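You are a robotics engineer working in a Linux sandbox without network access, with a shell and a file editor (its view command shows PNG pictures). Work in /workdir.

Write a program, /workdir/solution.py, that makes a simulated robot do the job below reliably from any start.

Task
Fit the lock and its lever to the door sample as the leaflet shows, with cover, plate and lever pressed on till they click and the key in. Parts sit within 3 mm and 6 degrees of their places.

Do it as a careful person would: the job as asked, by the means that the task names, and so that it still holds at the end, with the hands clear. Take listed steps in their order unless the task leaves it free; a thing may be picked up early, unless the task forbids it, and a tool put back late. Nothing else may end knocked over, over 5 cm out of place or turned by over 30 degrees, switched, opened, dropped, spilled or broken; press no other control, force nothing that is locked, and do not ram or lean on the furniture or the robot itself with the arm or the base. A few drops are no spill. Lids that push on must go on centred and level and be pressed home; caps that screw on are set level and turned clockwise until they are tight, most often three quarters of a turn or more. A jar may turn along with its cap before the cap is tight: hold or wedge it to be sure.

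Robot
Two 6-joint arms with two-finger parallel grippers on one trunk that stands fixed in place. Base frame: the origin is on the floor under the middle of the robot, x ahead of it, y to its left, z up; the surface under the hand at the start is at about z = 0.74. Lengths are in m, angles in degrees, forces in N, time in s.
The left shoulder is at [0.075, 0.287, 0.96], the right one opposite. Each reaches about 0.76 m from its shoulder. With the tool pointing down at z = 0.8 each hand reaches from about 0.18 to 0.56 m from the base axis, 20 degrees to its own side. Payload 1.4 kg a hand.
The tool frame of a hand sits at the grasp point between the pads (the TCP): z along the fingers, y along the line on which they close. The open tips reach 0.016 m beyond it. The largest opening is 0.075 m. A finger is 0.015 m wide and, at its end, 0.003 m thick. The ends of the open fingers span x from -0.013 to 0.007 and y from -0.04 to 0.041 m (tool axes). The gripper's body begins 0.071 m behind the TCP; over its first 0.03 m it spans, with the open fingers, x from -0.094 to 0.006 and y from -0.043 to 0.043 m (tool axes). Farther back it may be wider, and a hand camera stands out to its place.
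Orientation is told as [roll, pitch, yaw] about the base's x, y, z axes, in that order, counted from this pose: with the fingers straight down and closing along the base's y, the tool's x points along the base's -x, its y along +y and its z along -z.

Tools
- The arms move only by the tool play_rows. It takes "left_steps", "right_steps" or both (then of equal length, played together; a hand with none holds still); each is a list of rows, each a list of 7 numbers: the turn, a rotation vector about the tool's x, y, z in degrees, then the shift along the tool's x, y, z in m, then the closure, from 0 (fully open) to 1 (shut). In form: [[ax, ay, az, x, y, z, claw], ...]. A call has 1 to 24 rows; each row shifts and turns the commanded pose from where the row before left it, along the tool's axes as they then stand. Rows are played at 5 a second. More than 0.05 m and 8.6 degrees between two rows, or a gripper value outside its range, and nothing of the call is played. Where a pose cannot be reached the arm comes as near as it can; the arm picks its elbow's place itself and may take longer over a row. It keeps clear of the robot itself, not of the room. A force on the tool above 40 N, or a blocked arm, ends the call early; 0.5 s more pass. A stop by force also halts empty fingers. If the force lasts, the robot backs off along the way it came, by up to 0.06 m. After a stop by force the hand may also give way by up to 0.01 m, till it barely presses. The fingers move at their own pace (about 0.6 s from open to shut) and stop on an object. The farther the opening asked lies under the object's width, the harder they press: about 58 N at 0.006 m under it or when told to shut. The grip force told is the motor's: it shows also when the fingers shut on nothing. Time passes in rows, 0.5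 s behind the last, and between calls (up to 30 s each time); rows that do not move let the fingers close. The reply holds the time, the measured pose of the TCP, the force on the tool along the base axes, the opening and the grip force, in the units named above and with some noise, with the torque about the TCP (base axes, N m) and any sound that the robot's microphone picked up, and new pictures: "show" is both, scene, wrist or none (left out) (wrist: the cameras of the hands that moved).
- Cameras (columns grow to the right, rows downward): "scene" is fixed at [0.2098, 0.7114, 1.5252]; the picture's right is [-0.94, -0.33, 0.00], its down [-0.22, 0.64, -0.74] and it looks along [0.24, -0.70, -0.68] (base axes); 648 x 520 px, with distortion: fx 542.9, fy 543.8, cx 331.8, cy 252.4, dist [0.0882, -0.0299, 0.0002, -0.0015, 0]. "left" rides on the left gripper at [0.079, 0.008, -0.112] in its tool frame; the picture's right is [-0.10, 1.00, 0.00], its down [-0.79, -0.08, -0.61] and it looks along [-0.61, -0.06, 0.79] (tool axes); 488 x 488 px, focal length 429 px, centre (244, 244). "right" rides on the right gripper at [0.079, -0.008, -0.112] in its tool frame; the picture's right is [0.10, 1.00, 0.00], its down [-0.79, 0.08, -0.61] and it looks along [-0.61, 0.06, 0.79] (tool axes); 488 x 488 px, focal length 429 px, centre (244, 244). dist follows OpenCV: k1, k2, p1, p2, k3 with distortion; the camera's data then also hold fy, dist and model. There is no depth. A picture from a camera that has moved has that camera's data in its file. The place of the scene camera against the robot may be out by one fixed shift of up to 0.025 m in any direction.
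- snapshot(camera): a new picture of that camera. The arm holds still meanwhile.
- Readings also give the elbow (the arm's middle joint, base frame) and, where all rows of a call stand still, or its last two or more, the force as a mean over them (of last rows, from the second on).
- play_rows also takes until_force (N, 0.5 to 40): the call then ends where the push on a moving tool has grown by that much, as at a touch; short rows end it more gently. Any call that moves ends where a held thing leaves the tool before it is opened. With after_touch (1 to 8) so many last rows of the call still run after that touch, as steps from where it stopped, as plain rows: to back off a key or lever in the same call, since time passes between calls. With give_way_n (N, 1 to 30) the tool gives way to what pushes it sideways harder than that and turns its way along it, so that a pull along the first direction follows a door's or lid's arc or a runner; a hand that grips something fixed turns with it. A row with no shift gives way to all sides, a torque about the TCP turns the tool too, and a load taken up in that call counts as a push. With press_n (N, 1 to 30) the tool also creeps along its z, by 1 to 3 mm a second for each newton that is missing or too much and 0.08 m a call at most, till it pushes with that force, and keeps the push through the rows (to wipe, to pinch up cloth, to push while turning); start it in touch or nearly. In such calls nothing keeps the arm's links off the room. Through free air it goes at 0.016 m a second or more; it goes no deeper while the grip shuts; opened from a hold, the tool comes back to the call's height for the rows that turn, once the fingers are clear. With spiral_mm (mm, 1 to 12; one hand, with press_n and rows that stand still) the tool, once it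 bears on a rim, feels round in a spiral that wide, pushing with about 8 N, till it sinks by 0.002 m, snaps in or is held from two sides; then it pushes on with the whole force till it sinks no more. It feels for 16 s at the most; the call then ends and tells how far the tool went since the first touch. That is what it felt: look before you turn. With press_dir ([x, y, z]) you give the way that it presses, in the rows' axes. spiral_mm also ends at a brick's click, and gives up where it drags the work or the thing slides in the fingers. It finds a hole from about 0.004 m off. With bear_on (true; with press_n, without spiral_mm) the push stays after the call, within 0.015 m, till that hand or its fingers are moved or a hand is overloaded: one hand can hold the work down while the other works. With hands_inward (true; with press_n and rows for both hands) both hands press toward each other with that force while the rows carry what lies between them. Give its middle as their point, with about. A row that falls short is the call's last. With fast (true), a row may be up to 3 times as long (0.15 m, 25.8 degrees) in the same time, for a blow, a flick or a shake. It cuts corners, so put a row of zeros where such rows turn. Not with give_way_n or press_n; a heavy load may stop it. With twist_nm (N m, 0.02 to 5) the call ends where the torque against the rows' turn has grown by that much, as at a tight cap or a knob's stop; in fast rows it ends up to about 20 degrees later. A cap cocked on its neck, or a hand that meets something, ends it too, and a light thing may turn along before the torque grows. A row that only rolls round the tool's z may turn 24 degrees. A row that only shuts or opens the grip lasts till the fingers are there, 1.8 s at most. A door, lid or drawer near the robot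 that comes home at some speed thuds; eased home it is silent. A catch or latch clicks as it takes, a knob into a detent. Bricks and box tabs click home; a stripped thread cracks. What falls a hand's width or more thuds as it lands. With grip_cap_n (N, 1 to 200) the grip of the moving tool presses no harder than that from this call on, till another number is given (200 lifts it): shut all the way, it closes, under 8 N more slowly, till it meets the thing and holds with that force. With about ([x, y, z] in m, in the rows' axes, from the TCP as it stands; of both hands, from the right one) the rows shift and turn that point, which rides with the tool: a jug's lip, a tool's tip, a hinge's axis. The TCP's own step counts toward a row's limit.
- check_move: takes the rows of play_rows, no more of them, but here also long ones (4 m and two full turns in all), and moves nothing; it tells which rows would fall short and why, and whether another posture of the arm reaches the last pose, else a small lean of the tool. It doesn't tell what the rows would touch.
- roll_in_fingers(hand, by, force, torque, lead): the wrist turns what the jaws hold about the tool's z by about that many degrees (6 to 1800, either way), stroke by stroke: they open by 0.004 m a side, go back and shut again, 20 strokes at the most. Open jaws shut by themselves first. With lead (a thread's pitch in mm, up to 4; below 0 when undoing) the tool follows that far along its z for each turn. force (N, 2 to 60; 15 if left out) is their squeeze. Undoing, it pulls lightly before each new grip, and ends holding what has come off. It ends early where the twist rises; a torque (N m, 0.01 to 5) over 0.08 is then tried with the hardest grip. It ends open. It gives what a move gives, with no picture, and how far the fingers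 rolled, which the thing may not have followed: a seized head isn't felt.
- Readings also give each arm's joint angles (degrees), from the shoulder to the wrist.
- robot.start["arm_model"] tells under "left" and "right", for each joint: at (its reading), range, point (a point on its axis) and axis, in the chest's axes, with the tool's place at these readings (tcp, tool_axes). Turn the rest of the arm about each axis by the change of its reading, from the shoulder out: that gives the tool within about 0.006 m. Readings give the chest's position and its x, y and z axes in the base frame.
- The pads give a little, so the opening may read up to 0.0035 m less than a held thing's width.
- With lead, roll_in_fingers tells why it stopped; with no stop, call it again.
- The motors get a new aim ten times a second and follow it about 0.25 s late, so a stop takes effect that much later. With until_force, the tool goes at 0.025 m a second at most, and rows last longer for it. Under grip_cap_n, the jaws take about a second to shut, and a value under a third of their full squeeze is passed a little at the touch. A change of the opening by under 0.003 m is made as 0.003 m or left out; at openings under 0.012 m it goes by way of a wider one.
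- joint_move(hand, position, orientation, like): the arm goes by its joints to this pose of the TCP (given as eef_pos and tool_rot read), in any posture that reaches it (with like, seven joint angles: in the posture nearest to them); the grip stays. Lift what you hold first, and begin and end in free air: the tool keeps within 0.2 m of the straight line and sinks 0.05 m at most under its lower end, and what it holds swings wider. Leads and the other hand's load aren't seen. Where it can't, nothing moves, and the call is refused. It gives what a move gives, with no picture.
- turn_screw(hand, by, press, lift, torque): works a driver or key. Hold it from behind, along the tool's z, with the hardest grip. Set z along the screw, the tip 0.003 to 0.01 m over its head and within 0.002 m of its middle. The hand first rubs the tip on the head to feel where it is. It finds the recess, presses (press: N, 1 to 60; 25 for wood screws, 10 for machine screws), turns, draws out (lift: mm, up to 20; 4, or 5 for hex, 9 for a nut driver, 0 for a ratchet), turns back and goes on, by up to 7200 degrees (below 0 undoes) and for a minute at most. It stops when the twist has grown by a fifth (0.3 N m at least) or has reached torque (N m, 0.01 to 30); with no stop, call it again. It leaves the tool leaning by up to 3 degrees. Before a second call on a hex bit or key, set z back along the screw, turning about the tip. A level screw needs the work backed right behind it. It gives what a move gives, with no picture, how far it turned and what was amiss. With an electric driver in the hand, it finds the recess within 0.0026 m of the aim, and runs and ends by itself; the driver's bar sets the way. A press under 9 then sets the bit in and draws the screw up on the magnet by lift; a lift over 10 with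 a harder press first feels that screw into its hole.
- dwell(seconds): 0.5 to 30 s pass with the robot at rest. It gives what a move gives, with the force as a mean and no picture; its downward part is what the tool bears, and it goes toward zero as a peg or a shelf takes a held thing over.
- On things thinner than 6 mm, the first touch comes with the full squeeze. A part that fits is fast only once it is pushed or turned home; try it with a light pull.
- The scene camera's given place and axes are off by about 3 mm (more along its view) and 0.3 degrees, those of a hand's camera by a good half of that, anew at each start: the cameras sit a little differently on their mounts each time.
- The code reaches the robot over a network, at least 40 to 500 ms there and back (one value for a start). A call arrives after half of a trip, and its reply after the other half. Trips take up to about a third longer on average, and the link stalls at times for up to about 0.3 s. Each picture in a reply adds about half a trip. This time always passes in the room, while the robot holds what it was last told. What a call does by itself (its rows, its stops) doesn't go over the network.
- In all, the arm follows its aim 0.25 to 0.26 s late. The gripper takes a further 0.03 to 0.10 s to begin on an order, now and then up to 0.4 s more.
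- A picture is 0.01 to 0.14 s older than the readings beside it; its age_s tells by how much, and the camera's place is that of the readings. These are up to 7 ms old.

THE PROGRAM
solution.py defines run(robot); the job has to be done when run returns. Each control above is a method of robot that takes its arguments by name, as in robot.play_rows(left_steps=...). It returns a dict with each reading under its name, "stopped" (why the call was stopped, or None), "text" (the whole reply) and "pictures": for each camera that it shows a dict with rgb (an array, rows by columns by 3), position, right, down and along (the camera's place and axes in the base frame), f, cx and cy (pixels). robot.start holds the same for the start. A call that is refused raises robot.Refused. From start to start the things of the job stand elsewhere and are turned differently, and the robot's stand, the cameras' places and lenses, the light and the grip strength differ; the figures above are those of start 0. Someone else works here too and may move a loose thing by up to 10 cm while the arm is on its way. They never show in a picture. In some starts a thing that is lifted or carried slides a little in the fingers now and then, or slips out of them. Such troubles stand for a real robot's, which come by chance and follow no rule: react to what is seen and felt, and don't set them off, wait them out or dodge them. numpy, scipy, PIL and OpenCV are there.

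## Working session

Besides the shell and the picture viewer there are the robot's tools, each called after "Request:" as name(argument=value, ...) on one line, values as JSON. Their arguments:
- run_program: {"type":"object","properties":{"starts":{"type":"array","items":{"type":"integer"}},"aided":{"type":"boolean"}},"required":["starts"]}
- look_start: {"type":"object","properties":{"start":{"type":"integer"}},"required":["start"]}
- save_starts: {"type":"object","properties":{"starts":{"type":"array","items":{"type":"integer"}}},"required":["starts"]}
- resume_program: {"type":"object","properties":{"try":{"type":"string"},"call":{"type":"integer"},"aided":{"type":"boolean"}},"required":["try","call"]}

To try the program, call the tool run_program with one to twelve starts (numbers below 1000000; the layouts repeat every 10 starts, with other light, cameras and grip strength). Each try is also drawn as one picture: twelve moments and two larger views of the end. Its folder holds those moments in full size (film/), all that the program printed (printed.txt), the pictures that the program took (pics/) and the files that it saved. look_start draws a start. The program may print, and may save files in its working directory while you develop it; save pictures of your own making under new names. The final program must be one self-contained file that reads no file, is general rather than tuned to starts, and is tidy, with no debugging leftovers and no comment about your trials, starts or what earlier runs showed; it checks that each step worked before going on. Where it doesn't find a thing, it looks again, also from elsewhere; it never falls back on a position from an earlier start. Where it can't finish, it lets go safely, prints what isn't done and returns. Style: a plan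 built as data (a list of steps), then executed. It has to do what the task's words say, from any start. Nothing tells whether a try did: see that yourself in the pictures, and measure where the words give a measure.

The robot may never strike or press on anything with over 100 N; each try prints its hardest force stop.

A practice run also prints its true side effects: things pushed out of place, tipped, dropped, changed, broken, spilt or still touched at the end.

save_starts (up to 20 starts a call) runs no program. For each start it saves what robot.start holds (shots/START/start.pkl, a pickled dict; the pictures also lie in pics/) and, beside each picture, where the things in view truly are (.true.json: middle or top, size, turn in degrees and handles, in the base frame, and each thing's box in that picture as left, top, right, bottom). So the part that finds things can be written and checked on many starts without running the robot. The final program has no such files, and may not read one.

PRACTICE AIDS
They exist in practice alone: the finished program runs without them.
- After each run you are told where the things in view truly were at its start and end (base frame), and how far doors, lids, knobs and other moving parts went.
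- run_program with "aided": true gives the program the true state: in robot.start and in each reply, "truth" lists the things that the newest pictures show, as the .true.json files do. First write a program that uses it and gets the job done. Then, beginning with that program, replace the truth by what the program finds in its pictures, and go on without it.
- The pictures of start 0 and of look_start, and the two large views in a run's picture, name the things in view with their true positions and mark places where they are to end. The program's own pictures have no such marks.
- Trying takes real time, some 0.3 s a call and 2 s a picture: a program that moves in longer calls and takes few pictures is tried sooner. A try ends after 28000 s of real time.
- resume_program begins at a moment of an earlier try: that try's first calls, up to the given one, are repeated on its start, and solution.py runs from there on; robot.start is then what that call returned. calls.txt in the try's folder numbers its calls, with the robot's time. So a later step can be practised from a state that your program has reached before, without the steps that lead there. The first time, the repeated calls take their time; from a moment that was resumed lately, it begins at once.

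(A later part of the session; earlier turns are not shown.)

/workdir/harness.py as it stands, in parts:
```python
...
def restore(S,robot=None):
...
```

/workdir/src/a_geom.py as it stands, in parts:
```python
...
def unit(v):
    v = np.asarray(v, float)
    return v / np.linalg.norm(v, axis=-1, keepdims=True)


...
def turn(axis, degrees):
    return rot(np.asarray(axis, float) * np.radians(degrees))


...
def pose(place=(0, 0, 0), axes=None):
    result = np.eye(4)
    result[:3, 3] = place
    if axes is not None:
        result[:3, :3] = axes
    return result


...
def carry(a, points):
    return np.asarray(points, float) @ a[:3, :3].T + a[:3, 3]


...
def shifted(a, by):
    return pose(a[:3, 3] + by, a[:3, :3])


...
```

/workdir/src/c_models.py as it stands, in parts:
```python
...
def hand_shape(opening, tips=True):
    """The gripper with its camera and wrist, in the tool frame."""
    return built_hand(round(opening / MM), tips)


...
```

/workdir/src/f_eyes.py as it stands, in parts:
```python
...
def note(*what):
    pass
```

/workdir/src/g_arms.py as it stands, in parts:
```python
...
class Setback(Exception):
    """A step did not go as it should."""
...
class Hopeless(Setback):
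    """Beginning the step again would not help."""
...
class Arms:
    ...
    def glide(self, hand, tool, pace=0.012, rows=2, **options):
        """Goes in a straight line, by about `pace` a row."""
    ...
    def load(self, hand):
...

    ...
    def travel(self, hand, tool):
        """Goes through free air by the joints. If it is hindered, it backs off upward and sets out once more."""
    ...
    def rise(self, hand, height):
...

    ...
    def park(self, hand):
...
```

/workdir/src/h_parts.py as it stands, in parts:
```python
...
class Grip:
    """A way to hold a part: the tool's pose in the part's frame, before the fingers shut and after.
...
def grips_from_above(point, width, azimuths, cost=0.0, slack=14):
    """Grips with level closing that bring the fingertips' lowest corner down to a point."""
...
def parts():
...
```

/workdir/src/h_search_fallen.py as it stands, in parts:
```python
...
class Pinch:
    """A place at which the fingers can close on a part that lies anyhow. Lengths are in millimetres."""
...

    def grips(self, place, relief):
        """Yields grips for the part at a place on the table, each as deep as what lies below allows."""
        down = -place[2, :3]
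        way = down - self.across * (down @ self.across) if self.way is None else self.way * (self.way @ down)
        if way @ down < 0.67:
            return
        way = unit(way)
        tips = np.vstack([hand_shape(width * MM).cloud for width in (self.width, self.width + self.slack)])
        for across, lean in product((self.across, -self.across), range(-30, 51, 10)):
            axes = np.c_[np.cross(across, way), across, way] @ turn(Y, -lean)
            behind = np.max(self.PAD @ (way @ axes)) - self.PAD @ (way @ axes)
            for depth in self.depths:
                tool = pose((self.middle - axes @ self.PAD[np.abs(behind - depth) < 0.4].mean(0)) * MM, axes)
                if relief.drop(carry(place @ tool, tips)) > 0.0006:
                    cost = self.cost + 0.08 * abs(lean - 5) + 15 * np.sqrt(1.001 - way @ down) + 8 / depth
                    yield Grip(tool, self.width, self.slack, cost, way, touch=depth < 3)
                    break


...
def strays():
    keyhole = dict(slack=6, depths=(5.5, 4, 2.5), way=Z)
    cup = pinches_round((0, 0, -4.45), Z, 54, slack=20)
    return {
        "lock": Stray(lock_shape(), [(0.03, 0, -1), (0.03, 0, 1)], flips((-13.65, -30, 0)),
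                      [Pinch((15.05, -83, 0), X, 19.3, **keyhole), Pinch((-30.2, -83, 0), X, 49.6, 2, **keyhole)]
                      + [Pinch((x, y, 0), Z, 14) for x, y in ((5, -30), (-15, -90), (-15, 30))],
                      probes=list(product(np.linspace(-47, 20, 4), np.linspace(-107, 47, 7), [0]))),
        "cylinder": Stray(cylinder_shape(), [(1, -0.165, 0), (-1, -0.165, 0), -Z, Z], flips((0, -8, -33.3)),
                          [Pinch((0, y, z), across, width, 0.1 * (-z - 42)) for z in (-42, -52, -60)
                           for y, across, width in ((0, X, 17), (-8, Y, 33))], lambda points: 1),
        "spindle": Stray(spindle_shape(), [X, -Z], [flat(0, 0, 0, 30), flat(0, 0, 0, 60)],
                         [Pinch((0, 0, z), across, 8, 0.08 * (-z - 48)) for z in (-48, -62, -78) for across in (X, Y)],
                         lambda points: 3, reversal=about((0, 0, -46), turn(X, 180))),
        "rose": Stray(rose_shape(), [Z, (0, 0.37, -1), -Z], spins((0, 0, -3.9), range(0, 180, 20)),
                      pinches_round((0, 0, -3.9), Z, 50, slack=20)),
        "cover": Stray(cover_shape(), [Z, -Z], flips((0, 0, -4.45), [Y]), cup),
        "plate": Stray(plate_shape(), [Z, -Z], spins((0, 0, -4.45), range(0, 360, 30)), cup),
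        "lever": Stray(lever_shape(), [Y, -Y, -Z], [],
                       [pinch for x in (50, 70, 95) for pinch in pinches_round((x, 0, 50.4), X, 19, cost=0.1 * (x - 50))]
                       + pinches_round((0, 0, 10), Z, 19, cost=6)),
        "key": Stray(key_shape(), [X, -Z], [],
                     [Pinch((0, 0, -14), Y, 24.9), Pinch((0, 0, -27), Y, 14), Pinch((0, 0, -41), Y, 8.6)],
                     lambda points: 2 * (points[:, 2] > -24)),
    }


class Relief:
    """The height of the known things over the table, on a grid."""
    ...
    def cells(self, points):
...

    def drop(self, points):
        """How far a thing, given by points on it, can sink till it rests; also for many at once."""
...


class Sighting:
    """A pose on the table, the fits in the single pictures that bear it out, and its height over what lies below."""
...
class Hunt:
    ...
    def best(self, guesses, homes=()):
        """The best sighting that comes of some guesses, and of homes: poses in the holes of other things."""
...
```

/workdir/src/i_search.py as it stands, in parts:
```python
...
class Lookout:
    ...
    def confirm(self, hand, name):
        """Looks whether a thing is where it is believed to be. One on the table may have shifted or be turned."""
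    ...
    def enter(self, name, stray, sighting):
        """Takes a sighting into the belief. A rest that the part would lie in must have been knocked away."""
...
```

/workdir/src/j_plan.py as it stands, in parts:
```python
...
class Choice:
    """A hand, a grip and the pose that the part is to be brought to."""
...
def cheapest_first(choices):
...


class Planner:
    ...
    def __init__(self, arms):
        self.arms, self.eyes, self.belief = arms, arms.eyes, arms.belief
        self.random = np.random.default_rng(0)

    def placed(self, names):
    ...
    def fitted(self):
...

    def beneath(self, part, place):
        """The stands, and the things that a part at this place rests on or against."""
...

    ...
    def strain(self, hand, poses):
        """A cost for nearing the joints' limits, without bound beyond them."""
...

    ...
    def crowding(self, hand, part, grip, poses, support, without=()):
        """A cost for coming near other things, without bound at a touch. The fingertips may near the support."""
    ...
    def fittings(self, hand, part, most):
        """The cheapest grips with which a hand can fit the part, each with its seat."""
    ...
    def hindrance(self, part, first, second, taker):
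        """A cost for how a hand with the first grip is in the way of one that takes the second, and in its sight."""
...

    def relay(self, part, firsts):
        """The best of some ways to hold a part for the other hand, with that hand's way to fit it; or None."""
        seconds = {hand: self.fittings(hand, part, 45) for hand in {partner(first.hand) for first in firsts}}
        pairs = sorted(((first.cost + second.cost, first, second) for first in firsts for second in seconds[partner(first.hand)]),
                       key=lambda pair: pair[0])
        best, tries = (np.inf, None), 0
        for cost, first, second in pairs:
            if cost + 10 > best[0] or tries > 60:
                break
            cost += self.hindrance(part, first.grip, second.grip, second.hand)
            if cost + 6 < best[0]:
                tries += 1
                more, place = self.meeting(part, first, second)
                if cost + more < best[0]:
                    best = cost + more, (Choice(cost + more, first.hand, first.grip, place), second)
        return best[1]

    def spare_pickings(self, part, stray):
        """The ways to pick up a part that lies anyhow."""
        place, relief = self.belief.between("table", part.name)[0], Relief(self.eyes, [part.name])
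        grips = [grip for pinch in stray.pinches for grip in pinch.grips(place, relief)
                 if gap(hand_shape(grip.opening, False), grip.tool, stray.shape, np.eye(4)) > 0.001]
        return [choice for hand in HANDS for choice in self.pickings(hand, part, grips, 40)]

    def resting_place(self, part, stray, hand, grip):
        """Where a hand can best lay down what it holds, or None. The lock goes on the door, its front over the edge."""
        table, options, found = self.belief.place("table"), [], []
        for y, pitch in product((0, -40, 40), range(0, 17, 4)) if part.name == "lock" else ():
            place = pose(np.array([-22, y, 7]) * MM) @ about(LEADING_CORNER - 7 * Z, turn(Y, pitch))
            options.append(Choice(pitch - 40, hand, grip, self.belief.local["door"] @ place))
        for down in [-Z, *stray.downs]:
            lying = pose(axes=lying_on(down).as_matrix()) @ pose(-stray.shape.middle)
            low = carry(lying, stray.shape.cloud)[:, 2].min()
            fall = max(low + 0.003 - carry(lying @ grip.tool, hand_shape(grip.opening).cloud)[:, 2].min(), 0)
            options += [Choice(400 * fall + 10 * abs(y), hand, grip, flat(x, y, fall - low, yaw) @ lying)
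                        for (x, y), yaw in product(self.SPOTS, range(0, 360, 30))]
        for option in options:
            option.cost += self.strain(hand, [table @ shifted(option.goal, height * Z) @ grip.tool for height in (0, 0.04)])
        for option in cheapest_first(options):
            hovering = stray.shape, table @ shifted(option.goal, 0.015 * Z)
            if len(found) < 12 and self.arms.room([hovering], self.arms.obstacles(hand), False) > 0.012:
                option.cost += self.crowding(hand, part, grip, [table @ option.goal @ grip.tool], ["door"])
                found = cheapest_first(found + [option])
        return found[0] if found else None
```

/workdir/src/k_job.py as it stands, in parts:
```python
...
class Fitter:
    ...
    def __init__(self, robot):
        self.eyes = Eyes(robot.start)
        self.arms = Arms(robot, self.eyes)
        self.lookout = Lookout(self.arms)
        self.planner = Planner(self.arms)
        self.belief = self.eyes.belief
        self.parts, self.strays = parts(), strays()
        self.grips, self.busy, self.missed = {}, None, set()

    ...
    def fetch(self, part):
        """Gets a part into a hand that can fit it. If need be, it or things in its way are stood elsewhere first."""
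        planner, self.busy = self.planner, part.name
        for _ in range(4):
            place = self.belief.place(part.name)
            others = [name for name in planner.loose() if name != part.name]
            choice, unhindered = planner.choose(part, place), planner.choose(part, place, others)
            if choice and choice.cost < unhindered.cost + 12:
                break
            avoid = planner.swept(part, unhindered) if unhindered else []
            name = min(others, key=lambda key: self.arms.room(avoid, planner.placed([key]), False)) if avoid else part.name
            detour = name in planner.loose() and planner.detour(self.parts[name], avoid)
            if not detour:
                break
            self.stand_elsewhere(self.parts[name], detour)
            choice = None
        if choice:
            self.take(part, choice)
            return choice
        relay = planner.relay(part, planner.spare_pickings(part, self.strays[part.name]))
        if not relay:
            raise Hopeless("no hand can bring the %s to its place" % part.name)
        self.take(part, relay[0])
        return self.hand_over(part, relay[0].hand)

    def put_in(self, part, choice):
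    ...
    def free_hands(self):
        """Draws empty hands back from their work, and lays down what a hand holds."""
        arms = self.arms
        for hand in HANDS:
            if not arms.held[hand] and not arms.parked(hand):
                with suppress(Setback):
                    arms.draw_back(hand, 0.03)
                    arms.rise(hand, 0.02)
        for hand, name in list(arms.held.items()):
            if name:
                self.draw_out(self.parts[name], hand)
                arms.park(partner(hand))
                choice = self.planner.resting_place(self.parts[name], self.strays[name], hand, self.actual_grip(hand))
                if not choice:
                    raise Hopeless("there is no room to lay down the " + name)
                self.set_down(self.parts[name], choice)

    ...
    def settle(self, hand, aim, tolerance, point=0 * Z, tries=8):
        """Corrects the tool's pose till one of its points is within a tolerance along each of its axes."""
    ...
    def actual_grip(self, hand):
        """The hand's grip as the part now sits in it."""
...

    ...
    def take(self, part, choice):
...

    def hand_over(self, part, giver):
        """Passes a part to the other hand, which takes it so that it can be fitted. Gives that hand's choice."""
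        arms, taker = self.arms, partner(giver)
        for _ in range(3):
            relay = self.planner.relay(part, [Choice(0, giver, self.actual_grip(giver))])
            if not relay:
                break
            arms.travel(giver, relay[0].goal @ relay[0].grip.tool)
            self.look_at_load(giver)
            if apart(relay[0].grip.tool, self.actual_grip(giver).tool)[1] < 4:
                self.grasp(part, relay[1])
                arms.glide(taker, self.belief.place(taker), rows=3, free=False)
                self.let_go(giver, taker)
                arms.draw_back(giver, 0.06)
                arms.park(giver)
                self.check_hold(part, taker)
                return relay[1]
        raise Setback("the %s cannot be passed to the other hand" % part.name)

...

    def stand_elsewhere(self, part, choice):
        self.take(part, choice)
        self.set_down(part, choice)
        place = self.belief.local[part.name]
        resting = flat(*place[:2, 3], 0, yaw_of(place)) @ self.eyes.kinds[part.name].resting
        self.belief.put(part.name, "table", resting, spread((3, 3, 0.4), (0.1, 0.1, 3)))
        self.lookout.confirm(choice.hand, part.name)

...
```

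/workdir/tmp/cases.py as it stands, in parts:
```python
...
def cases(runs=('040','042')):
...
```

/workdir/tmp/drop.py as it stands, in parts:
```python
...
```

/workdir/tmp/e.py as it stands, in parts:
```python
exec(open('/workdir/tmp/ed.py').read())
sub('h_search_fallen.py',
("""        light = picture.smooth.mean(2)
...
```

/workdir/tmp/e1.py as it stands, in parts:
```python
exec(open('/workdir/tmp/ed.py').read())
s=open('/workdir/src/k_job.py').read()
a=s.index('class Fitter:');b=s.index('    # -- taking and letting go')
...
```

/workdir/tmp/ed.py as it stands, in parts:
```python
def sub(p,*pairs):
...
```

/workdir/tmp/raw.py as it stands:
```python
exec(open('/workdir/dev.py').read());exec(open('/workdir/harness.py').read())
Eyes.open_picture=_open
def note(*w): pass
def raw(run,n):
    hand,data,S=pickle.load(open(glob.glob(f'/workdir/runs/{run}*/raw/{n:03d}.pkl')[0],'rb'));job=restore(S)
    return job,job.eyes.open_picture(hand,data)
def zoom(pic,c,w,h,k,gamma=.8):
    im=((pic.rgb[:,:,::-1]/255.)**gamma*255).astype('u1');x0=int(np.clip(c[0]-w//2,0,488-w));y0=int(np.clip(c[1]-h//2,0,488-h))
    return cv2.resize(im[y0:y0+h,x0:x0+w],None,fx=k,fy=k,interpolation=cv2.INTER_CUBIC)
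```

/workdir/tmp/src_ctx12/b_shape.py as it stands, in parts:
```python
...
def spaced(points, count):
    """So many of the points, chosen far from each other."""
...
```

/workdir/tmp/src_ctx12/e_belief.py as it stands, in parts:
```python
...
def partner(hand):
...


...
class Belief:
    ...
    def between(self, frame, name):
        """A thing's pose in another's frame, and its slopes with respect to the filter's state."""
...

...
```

```bash
cd /workdir && awk '$1>164 && $1<275' runs/051_start88/log.txt | grep -E "TAKE|closed|in hand|TROUBLE|CALL" | cut -c1-140; python - <<'E'
import sys;sys.path.insert(0,'tmp')
from ed import sub
sub('h_search_fallen.py',
('''    def grips(self, place, relief):''','''    def tool(self, across, way, lean, depth):
        """The tool's pose that has the pads so deep past the pinch, leaned from the way along which they come."""
        axes = np.c_[np.cross(across, way), across, way] @ turn(Y, -lean)
        behind = np.max(self.PAD @ (way @ axes)) - self.PAD @ (way @ axes)
        return pose((self.middle - axes @ self.PAD[np.abs(behind - depth) < 0.4].mean(0)) * MM, axes)

    def free_grips(self):
        """Yields grips from all round, for a part that is held up in the air."""
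        first = unit(np.cross(self.across, np.eye(3)[np.abs(self.across).argmin()]))
        for across, angle in product((self.across, -self.across), range(0, 360, 30)):
            way = turn(across, angle) @ first
            yield Grip(self.tool(across, way, 0, self.depths[0]), self.width, self.slack, self.cost, way)

    def grips(self, place, relief):'''),
('''            axes = np.c_[np.cross(across, way), across, way] @ turn(Y, -lean)
            behind = np.max(self.PAD @ (way @ axes)) - self.PAD @ (way @ axes)
            for depth in self.depths:
                tool = pose((self.middle - axes @ self.PAD[np.abs(behind - depth) < 0.4].mean(0)) * MM, axes)
''','''            for depth in self.depths:
                tool = self.tool(across, way, lean, depth)
'''),
("Pinch((0, 0, -41), Y, 8.6)],","Pinch((0, 0, -41), Y, 8.6),\n                      Pinch((0, 0, -44), X, 2.4), Pinch((0, 0, -16), X, 5.7)],"))
sub('j_plan.py',
('''    def relay(self, part, firsts):
        """The best of some ways to hold a part for the other hand, with that hand's way to fit it; or None."""
        seconds = {hand: self.fittings(hand, part, 45) for hand in {partner(first.hand) for first in firsts}}
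''','''    def go_betweens(self, hand, part):
        """The cheapest grips with which a hand can hold a part so that the other one can take it and fit it."""
        stray, lasts = self.strays[part.name], self.fittings(partner(hand), part, 6)
        grips = [grip for pinch in stray.pinches for grip in pinch.free_grips()
                 if lasts and gap(hand_shape(grip.opening), grip.tool, stray.shape, np.eye(4)) > 0.001]
        costs = [min(last.cost + self.hindrance(part, grip, last.grip, last.hand) for last in lasts) for grip in grips]
        return cheapest_first(Choice(grip.cost + cost + 10, hand, grip) for grip, cost in zip(grips, costs))[:40]

    def relay(self, part, firsts, may_return=True):
        """The best of some ways to hold a part for the other hand, with that hand's way to take it; or None.

        That hand takes the part so as to fit it, or else, with no goal, so as to pass it back.
        """
        seconds = {hand: self.fittings(hand, part, 45) + (self.go_betweens(hand, part) if may_return else [])
                   for hand in {partner(first.hand) for first in firsts}}
'''),
('''                if cost + more < best[0]:
''','''                if cost + more < best[0] and (second.goal is not None or self.relay(part, [second], False)):
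'''),
('''        self.random = np.random.default_rng(0)
''','''        self.strays, self.random = strays(), np.random.default_rng(0)
'''),
('''    def spare_pickings(self, part, stray):
        """The ways to pick up a part that lies anyhow."""
        place, relief =''','''    def spare_pickings(self, part):
        """The ways to pick up a part that lies anyhow."""
        stray = self.strays[part.name]
        place, relief ='''),
('''    def resting_place(self, part, stray, hand, grip):''','''    def drag(self, part):
        """The best way to draw a part into free room under the shut fingers, or None. Its goal is the shift."""
        stray, table = self.strays[part.name], self.belief.place("table")
        place, below, tops = self.belief.between("table", part.name)[0], Relief(self.eyes, [part.name]), Relief(self.eyes)
        middle, obstacles, shifts = carry(place, part.middle), self.arms.obstacles(None, [part.name]), []
        for angle, length in product(range(0, 360, 20), (0.04, 0.07, 0.1, 0.14)):
            shift = turn(Z, angle) @ X * length
            drops = below.drop(carry(place, stray.shape.cloud) + np.linspace(0, 1, 10)[:, None, None] * shift)
            if drops.min() > min(drops[0], 0) - 0.002:
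                room = self.arms.room([(stray.shape, table @ shifted(place, shift))], obstacles, False, 0.06)
                far = np.linalg.norm((middle + shift)[:2] - (0.35, 0)) - np.linalg.norm(middle[:2] - (0.35, 0))
                shifts.append((100 * far + 40 * length - 300 * room + 300 * abs(drops[-1]), shift))
        spots = [tops.points[tops.cells(point)] for point in (middle, *carry(place, spaced(stray.probes, 6)))]
        options = []
        for spot, hand in product(spots, HANDS):
            for grip in grips_from_above(spot / MM + (0, 0, 1), 0, range(0, 360, 30), 150 * np.linalg.norm((spot - middle)[:2]), 0):
                cost = grip.cost + self.strain(hand, [table @ grip.tool, table @ shifted(grip.tool, 0.03 * Z)])
                grip.tool, grip.way, grip.spot = inv(place) @ grip.tool, -place[2, :3], carry(inv(place), spot)
                options += [Choice(cost + more, hand, grip, shift) for more, shift in shifts if cost < np.inf]
        for option in cheapest_first(options)[:2000]:
            tool = table @ place @ option.grip.tool
            poses = [shifted(tool, share * option.goal) for share in (0, 0.5, 1)] + [shifted(tool, 0.03 * Z)]
            if self.strain(option.hand, poses) + self.crowding(option.hand, part, option.grip, poses, self.beneath(part, table @ place)) < np.inf:
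                return option
        return None

    def resting_place(self, part, hand, grip):'''),
('''        table, options, found = self.belief.place("table"), [], []
''','''        stray, table, options, found = self.strays[part.name], self.belief.place("table"), [], []
'''))
sub('k_job.py',
("self.parts, self.strays = parts(), strays()","self.parts, self.strays = parts(), self.planner.strays"),
("self.planner.resting_place(self.parts[name], self.strays[name], hand,","self.planner.resting_place(self.parts[name], hand,"),
('''        relay = planner.relay(part, planner.spare_pickings(part, self.strays[part.name]))
        if not relay:
            raise Hopeless("no hand can bring the %s to its place" % part.name)
        self.take(part, relay[0])
        return self.hand_over(part, relay[0].hand)
''','''        relay = planner.relay(part, planner.spare_pickings(part))
        if not relay:
            self.drag(part)
            raise Setback("the %s could not be picked up where it lay" % part.name)
        self.take(part, relay[0])
        choice = self.hand_over(part, relay[0].hand, True)
        return self.hand_over(part, choice.hand, False) if choice.goal is None else choice
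'''),
('''    def hand_over(self, part, giver):
        """Passes a part to the other hand, which takes it so that it can be fitted. Gives that hand's choice."""''',
'''    def hand_over(self, part, giver, may_return):
        """Passes a part to the other hand and gives that hand's choice."""'''),
("[Choice(0, giver, self.actual_grip(giver))])","[Choice(0, giver, self.actual_grip(giver))], may_return)"),
('''    def stand_elsewhere(self, part, choice):''','''    def drag(self, part):
        """Sets the shut fingers on a part and draws it to where there is more room."""
        arms, belief, choice = self.arms, self.belief, self.planner.drag(part)
        if not choice:
            raise Hopeless("no hand can bring the %s to its place" % part.name)
        hand, name, grip = choice.hand, part.name, choice.grip
        note("DRAG", name, hand, choice.cost, choice.goal / MM, (belief.place(name) @ grip.tool)[:3, 2] * 10)
        arms.park(partner(hand))
        arms.claw[hand] = 1.0
        for height in (0.03, 0.01):
            arms.travel(hand, shifted(belief.place(name) @ grip.tool, height * Z))
            self.lookout.confirm(hand, name)
        tool, shift = belief.place(name) @ grip.tool, belief.place("table")[:3, :3] @ choice.goal
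        self.settle(hand, shifted(tool, 0.004 * Z), 0.0015)
        bearing = dict(force=-(4 + part.weight) * Z, point=carry(inv(grip.tool), grip.spot))
        arms.glide(hand, shifted(tool, -0.002 * Z), rows=5, **bearing)
        arms.glide(hand, shifted(tool, shift - 0.002 * Z), 0.005, **bearing)
        belief.local[name] = shifted(belief.local[name], choice.goal)
        arms.glide(hand, belief.place(hand), rows=4, free=False)
        arms.rise(hand, 0.03)

    def stand_elsewhere(self, part, choice):'''))
E
cat > tmp/t6.py <<'E'
exec(open('/workdir/tmp/cases.py').read())
C=cases()
def plan(job,name,tag):
    P=job.planner;part=job.parts[name];t=time.time();R=P.relay(part,P.spare_pickings(part));t1=time.time()
    if R: print(tag,'RELAY',*['%s %.0f w%.1f z%s %s'%(c.hand,c.cost,c.grip.width/MM,c.grip.tool[:3,2].round(1),c.goal is None) for c in R],'%.0fs'%(t1-t))
    d=P.drag(part);print(tag,'DRAG',d and (d.hand,round(d.cost),(d.goal/MM).round(),(job.belief.place(name)@d.grip.tool)[:3,2].round(2),(d.grip.spot/MM).round()),'%.0fs'%(time.time()-t1),flush=True)
for f in ('051_start84/ck_344','051_start89/ck_530'):
    plan(restore(pickle.load(open('runs/%s.pkl'%f,'rb'))),'key',f)
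for i in (6,15,17):
    c=C[i];job,p=raw(c['run'],c['ns'][-1]);name=c['name'];stray=job.strays[name]
    P=pickle.load(open('/workdir/tmp/%s%d.pkl'%('true' if i==15 else 'found',i),'rb'))
    job.eyes.shapes.pop(name,None);job.lookout.enter(name,stray,Sighting(P));plan(job,name,c['run'])
E
OMP_NUM_THREADS=1 python tmp/t6.py; cat tmp/c?.txt
```

```text
170.9 CALL 67 dwell {'seconds': 0.5} F [-0.5, 0.1, 0.4] 
170.9 TAKE lock left 40.176992452807596 [ 0.  -6.4  7.7] 0.049600000000000005
197.8 closed 49.4 49.6 [-0.7  0.   0.8 -0.  -0.2  0.1]
200.5 in hand [ 1.   0.2 -0.6  1.2 -0.7 -0.8] 4.405838615662606
223.4 TAKE lock right 7.997377517673561 [ 9.6 -1.4 -2.4] 0.019743561921808536
240.8 closed 20.0 19.743561921808535 [-1.1  0.   0.2 -0.1  0.   0. ]
258.4 in hand [-1.1  0.2  0.6  1.8 -2.   0.4] 4.5926178404437
260.5 CALL 107 dwell {'seconds': 0.5} F [-0.5, 0.3, -4.7] 
051_start84/ck_344 RELAY right 51 w24.9 z[ 1.   0.  -0.2] False left 26 w8.6 z[-0.  0.  1.] True 6s
051_start84/ck_344 DRAG ('right', -8, array([-107.,   90.,    0.]), array([-0.01, -0.09, -1.  ]), array([3., 1., 1.])) 1s
051_start89/ck_530 RELAY right 48 w24.9 z[ 0.9  0.  -0.5] False left 25 w2.4 z[ 0.  -0.5  0.9] True 8s
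051_start89/ck_530 DRAG ('right', -15, array([-7., 39.,  0.]), array([ 0.4 ,  0.  , -0.92]), array([ 3., -1.,  2.])) 1s
040_start62 DRAG ('right', -5, array([-38., -14.,   0.]), array([ 0.81,  0.  , -0.58]), array([ -8.,   2., -40.])) 2s
040_start65 DRAG ('left', 3, array([ -24., -138.,    0.]), array([ 0.7 , -0.41, -0.58]), array([-15., -30.,   7.])) 1s
040_start66 DRAG ('right', -6, array([-77., -64.,   0.]), array([ 0.41, -0.  , -0.91]), array([  5.,  -7., -34.])) 1s
```

```bash
cd /workdir && ls && cat tmp/c0.txt | tail -5; cat tmp/c1.txt | tail -5; ps aux | grep cands | head; ls -la tmp/cands*; wc -l src/*
```

```text
__pycache__
build.py
dev.py
harness.py
head.txt
kin.py
mont.py
pics
plot.py
resume.txt
resume_full.txt
runs
shots
solution.py
src
start0
tmp
agent    14006  0.0  0.0   4320  2672 ?        S    10:26   0:00 grep cands
-rw-r--r-- 1 agent agent  1534 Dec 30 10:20 tmp/cands.py
-rw-r--r-- 1 agent agent 15664 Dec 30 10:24 tmp/cands0.pkl
-rw-r--r-- 1 agent agent 16922 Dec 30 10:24 tmp/cands1.pkl
    92 src/a_geom.py
   193 src/b_shape.py
   229 src/c_models.py
   226 src/d_vision.py
   207 src/e_belief.py
   140 src/f_eyes.py
   319 src/g_arms.py
    97 src/h_parts.py
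   271 src/h_search_fallen.py
   203 src/i_search.py
   279 src/j_plan.py
   497 src/k_job.py
    29 src/z_main.py
  2782 total
```

```bash
cd /workdir; cat tmp/cands.py; cat tmp/sol_dev.py; cat tmp/drops.py
```

```text
exec(open('/workdir/tmp/raw.py').read())
import json,re
NM={'lock':'mortise lock','cylinder':'lock cylinder','plate':'keyhole plate','cover':'rose cover','holder':'fittings holder'}
T={}
for f in glob.glob('shots/*/pics/*.true.json'):
    for t in json.load(open(f))['things']:
        if 'centre' in t: T[int(f.split('/')[1])%10,t['name']]=t['centre'][:2]
out=[]
runs=sorted(d for d in glob.glob('runs/04[024]_start*')+glob.glob('runs/051_start*'))[int(sys.argv[1])::2]
for d in runs:
    st=int(d.split('start')[1]);L=open(d+'/log.txt').read().split(' survey')[0]
    N=max(int(m) for m in re.findall(r'pic (\d+)',L))
    for n in range(1,min(N,24)+1):
        job,p=raw(d[5:],n);E=job.eyes;B=job.belief
        job.lookout.arms.robot=None
        if p.hand in job.lookout.calibrated: job.lookout.landmarks(p)
        else: job.lookout.calibrate(p)
        if p.hand not in job.lookout.calibrated: continue
        for name in NM:
            bl=[(s,pl,0.008) for s,pl,_ in E.blockers(p,name)]
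            for f in E.candidates(p,name):
                if f.quality<0.45 or f.count<50: continue
                w=B.place(p.camera)@f.place;m=carry(w,E.kinds[name].shape.middle)
                out.append(dict(run=d[5:],n=n,hand=p.hand,name=name,q=f.quality,c=f.count,h=f.holes,xy=m[:2],z=w[2,3],yaw=yaw_of(w),err=np.linalg.norm(m[:2]-T[st%10,NM[name]]),free=bool(p.unblocked(f.place[None,:3,3],bl)[0]),holder='holder' in E.shapes,d=f.place[2,3]))
    pickle.dump(out,open('tmp/cands%s.pkl'%sys.argv[1],'wb'))
print('done',len(out))
exec(open('/workdir/dev.py').read());exec(open('/workdir/harness.py').read());exec(open('/workdir/tmp/drop.py').read())
exec(open('/workdir/tmp/drops.py').read())
def run(robot):
  job,tag=begin(robot);A=job.arms;B=job.belief
  names=list(job.parts);me=int(os.getcwd().split('_start')[-1]);Dev.drop=dict(DROPS.get(me,{})) if tag is None or globals().get('AGAIN') else {}
  Dev.force=set(FORCE.get(me,())) if tag is None or globals().get('AGAIN') else set()
  try:
   if tag is None:
    job.survey("holder","lock","cylinder","plate","cover");checkpoint(job,'survey');tag='survey'
   kind,_,name=tag.partition(' ')
   if kind=='held':
    first=names.index(name)
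    try: job.put_in(job.parts[name],Dev.choice)
    except Setback as e: log('TROUBLE',e);job.recover(e)
   elif kind=='slip': job.busy=name;job.recover(Setback());first=names.index(name)
   elif kind=='found': first=names.index(name)
   else: first=names.index(tag)+1 if tag in names else 0
   for name in names[first:names.index(LAST.get(me,'key'))+1]:
    job.fit(name);checkpoint(job,name)
   for h in HANDS: A.park(h)
   log('DONE')
  except Setback as e: log('SETBACK',e);job.give_up(robot.Refused)
  finally: flush_pic()
DROPS={84:dict(key=5),85:dict(spindle=7),86:dict(lever=7),87:dict(cover=6,plate=7),88:dict(lock=6),89:dict(rose=8,key=8)}
FORCE={84:['lock'],85:['lock','cylinder'],86:['rose','key'],87:['spindle'],88:['lever','cover'],89:['plate']}
LAST={}
```

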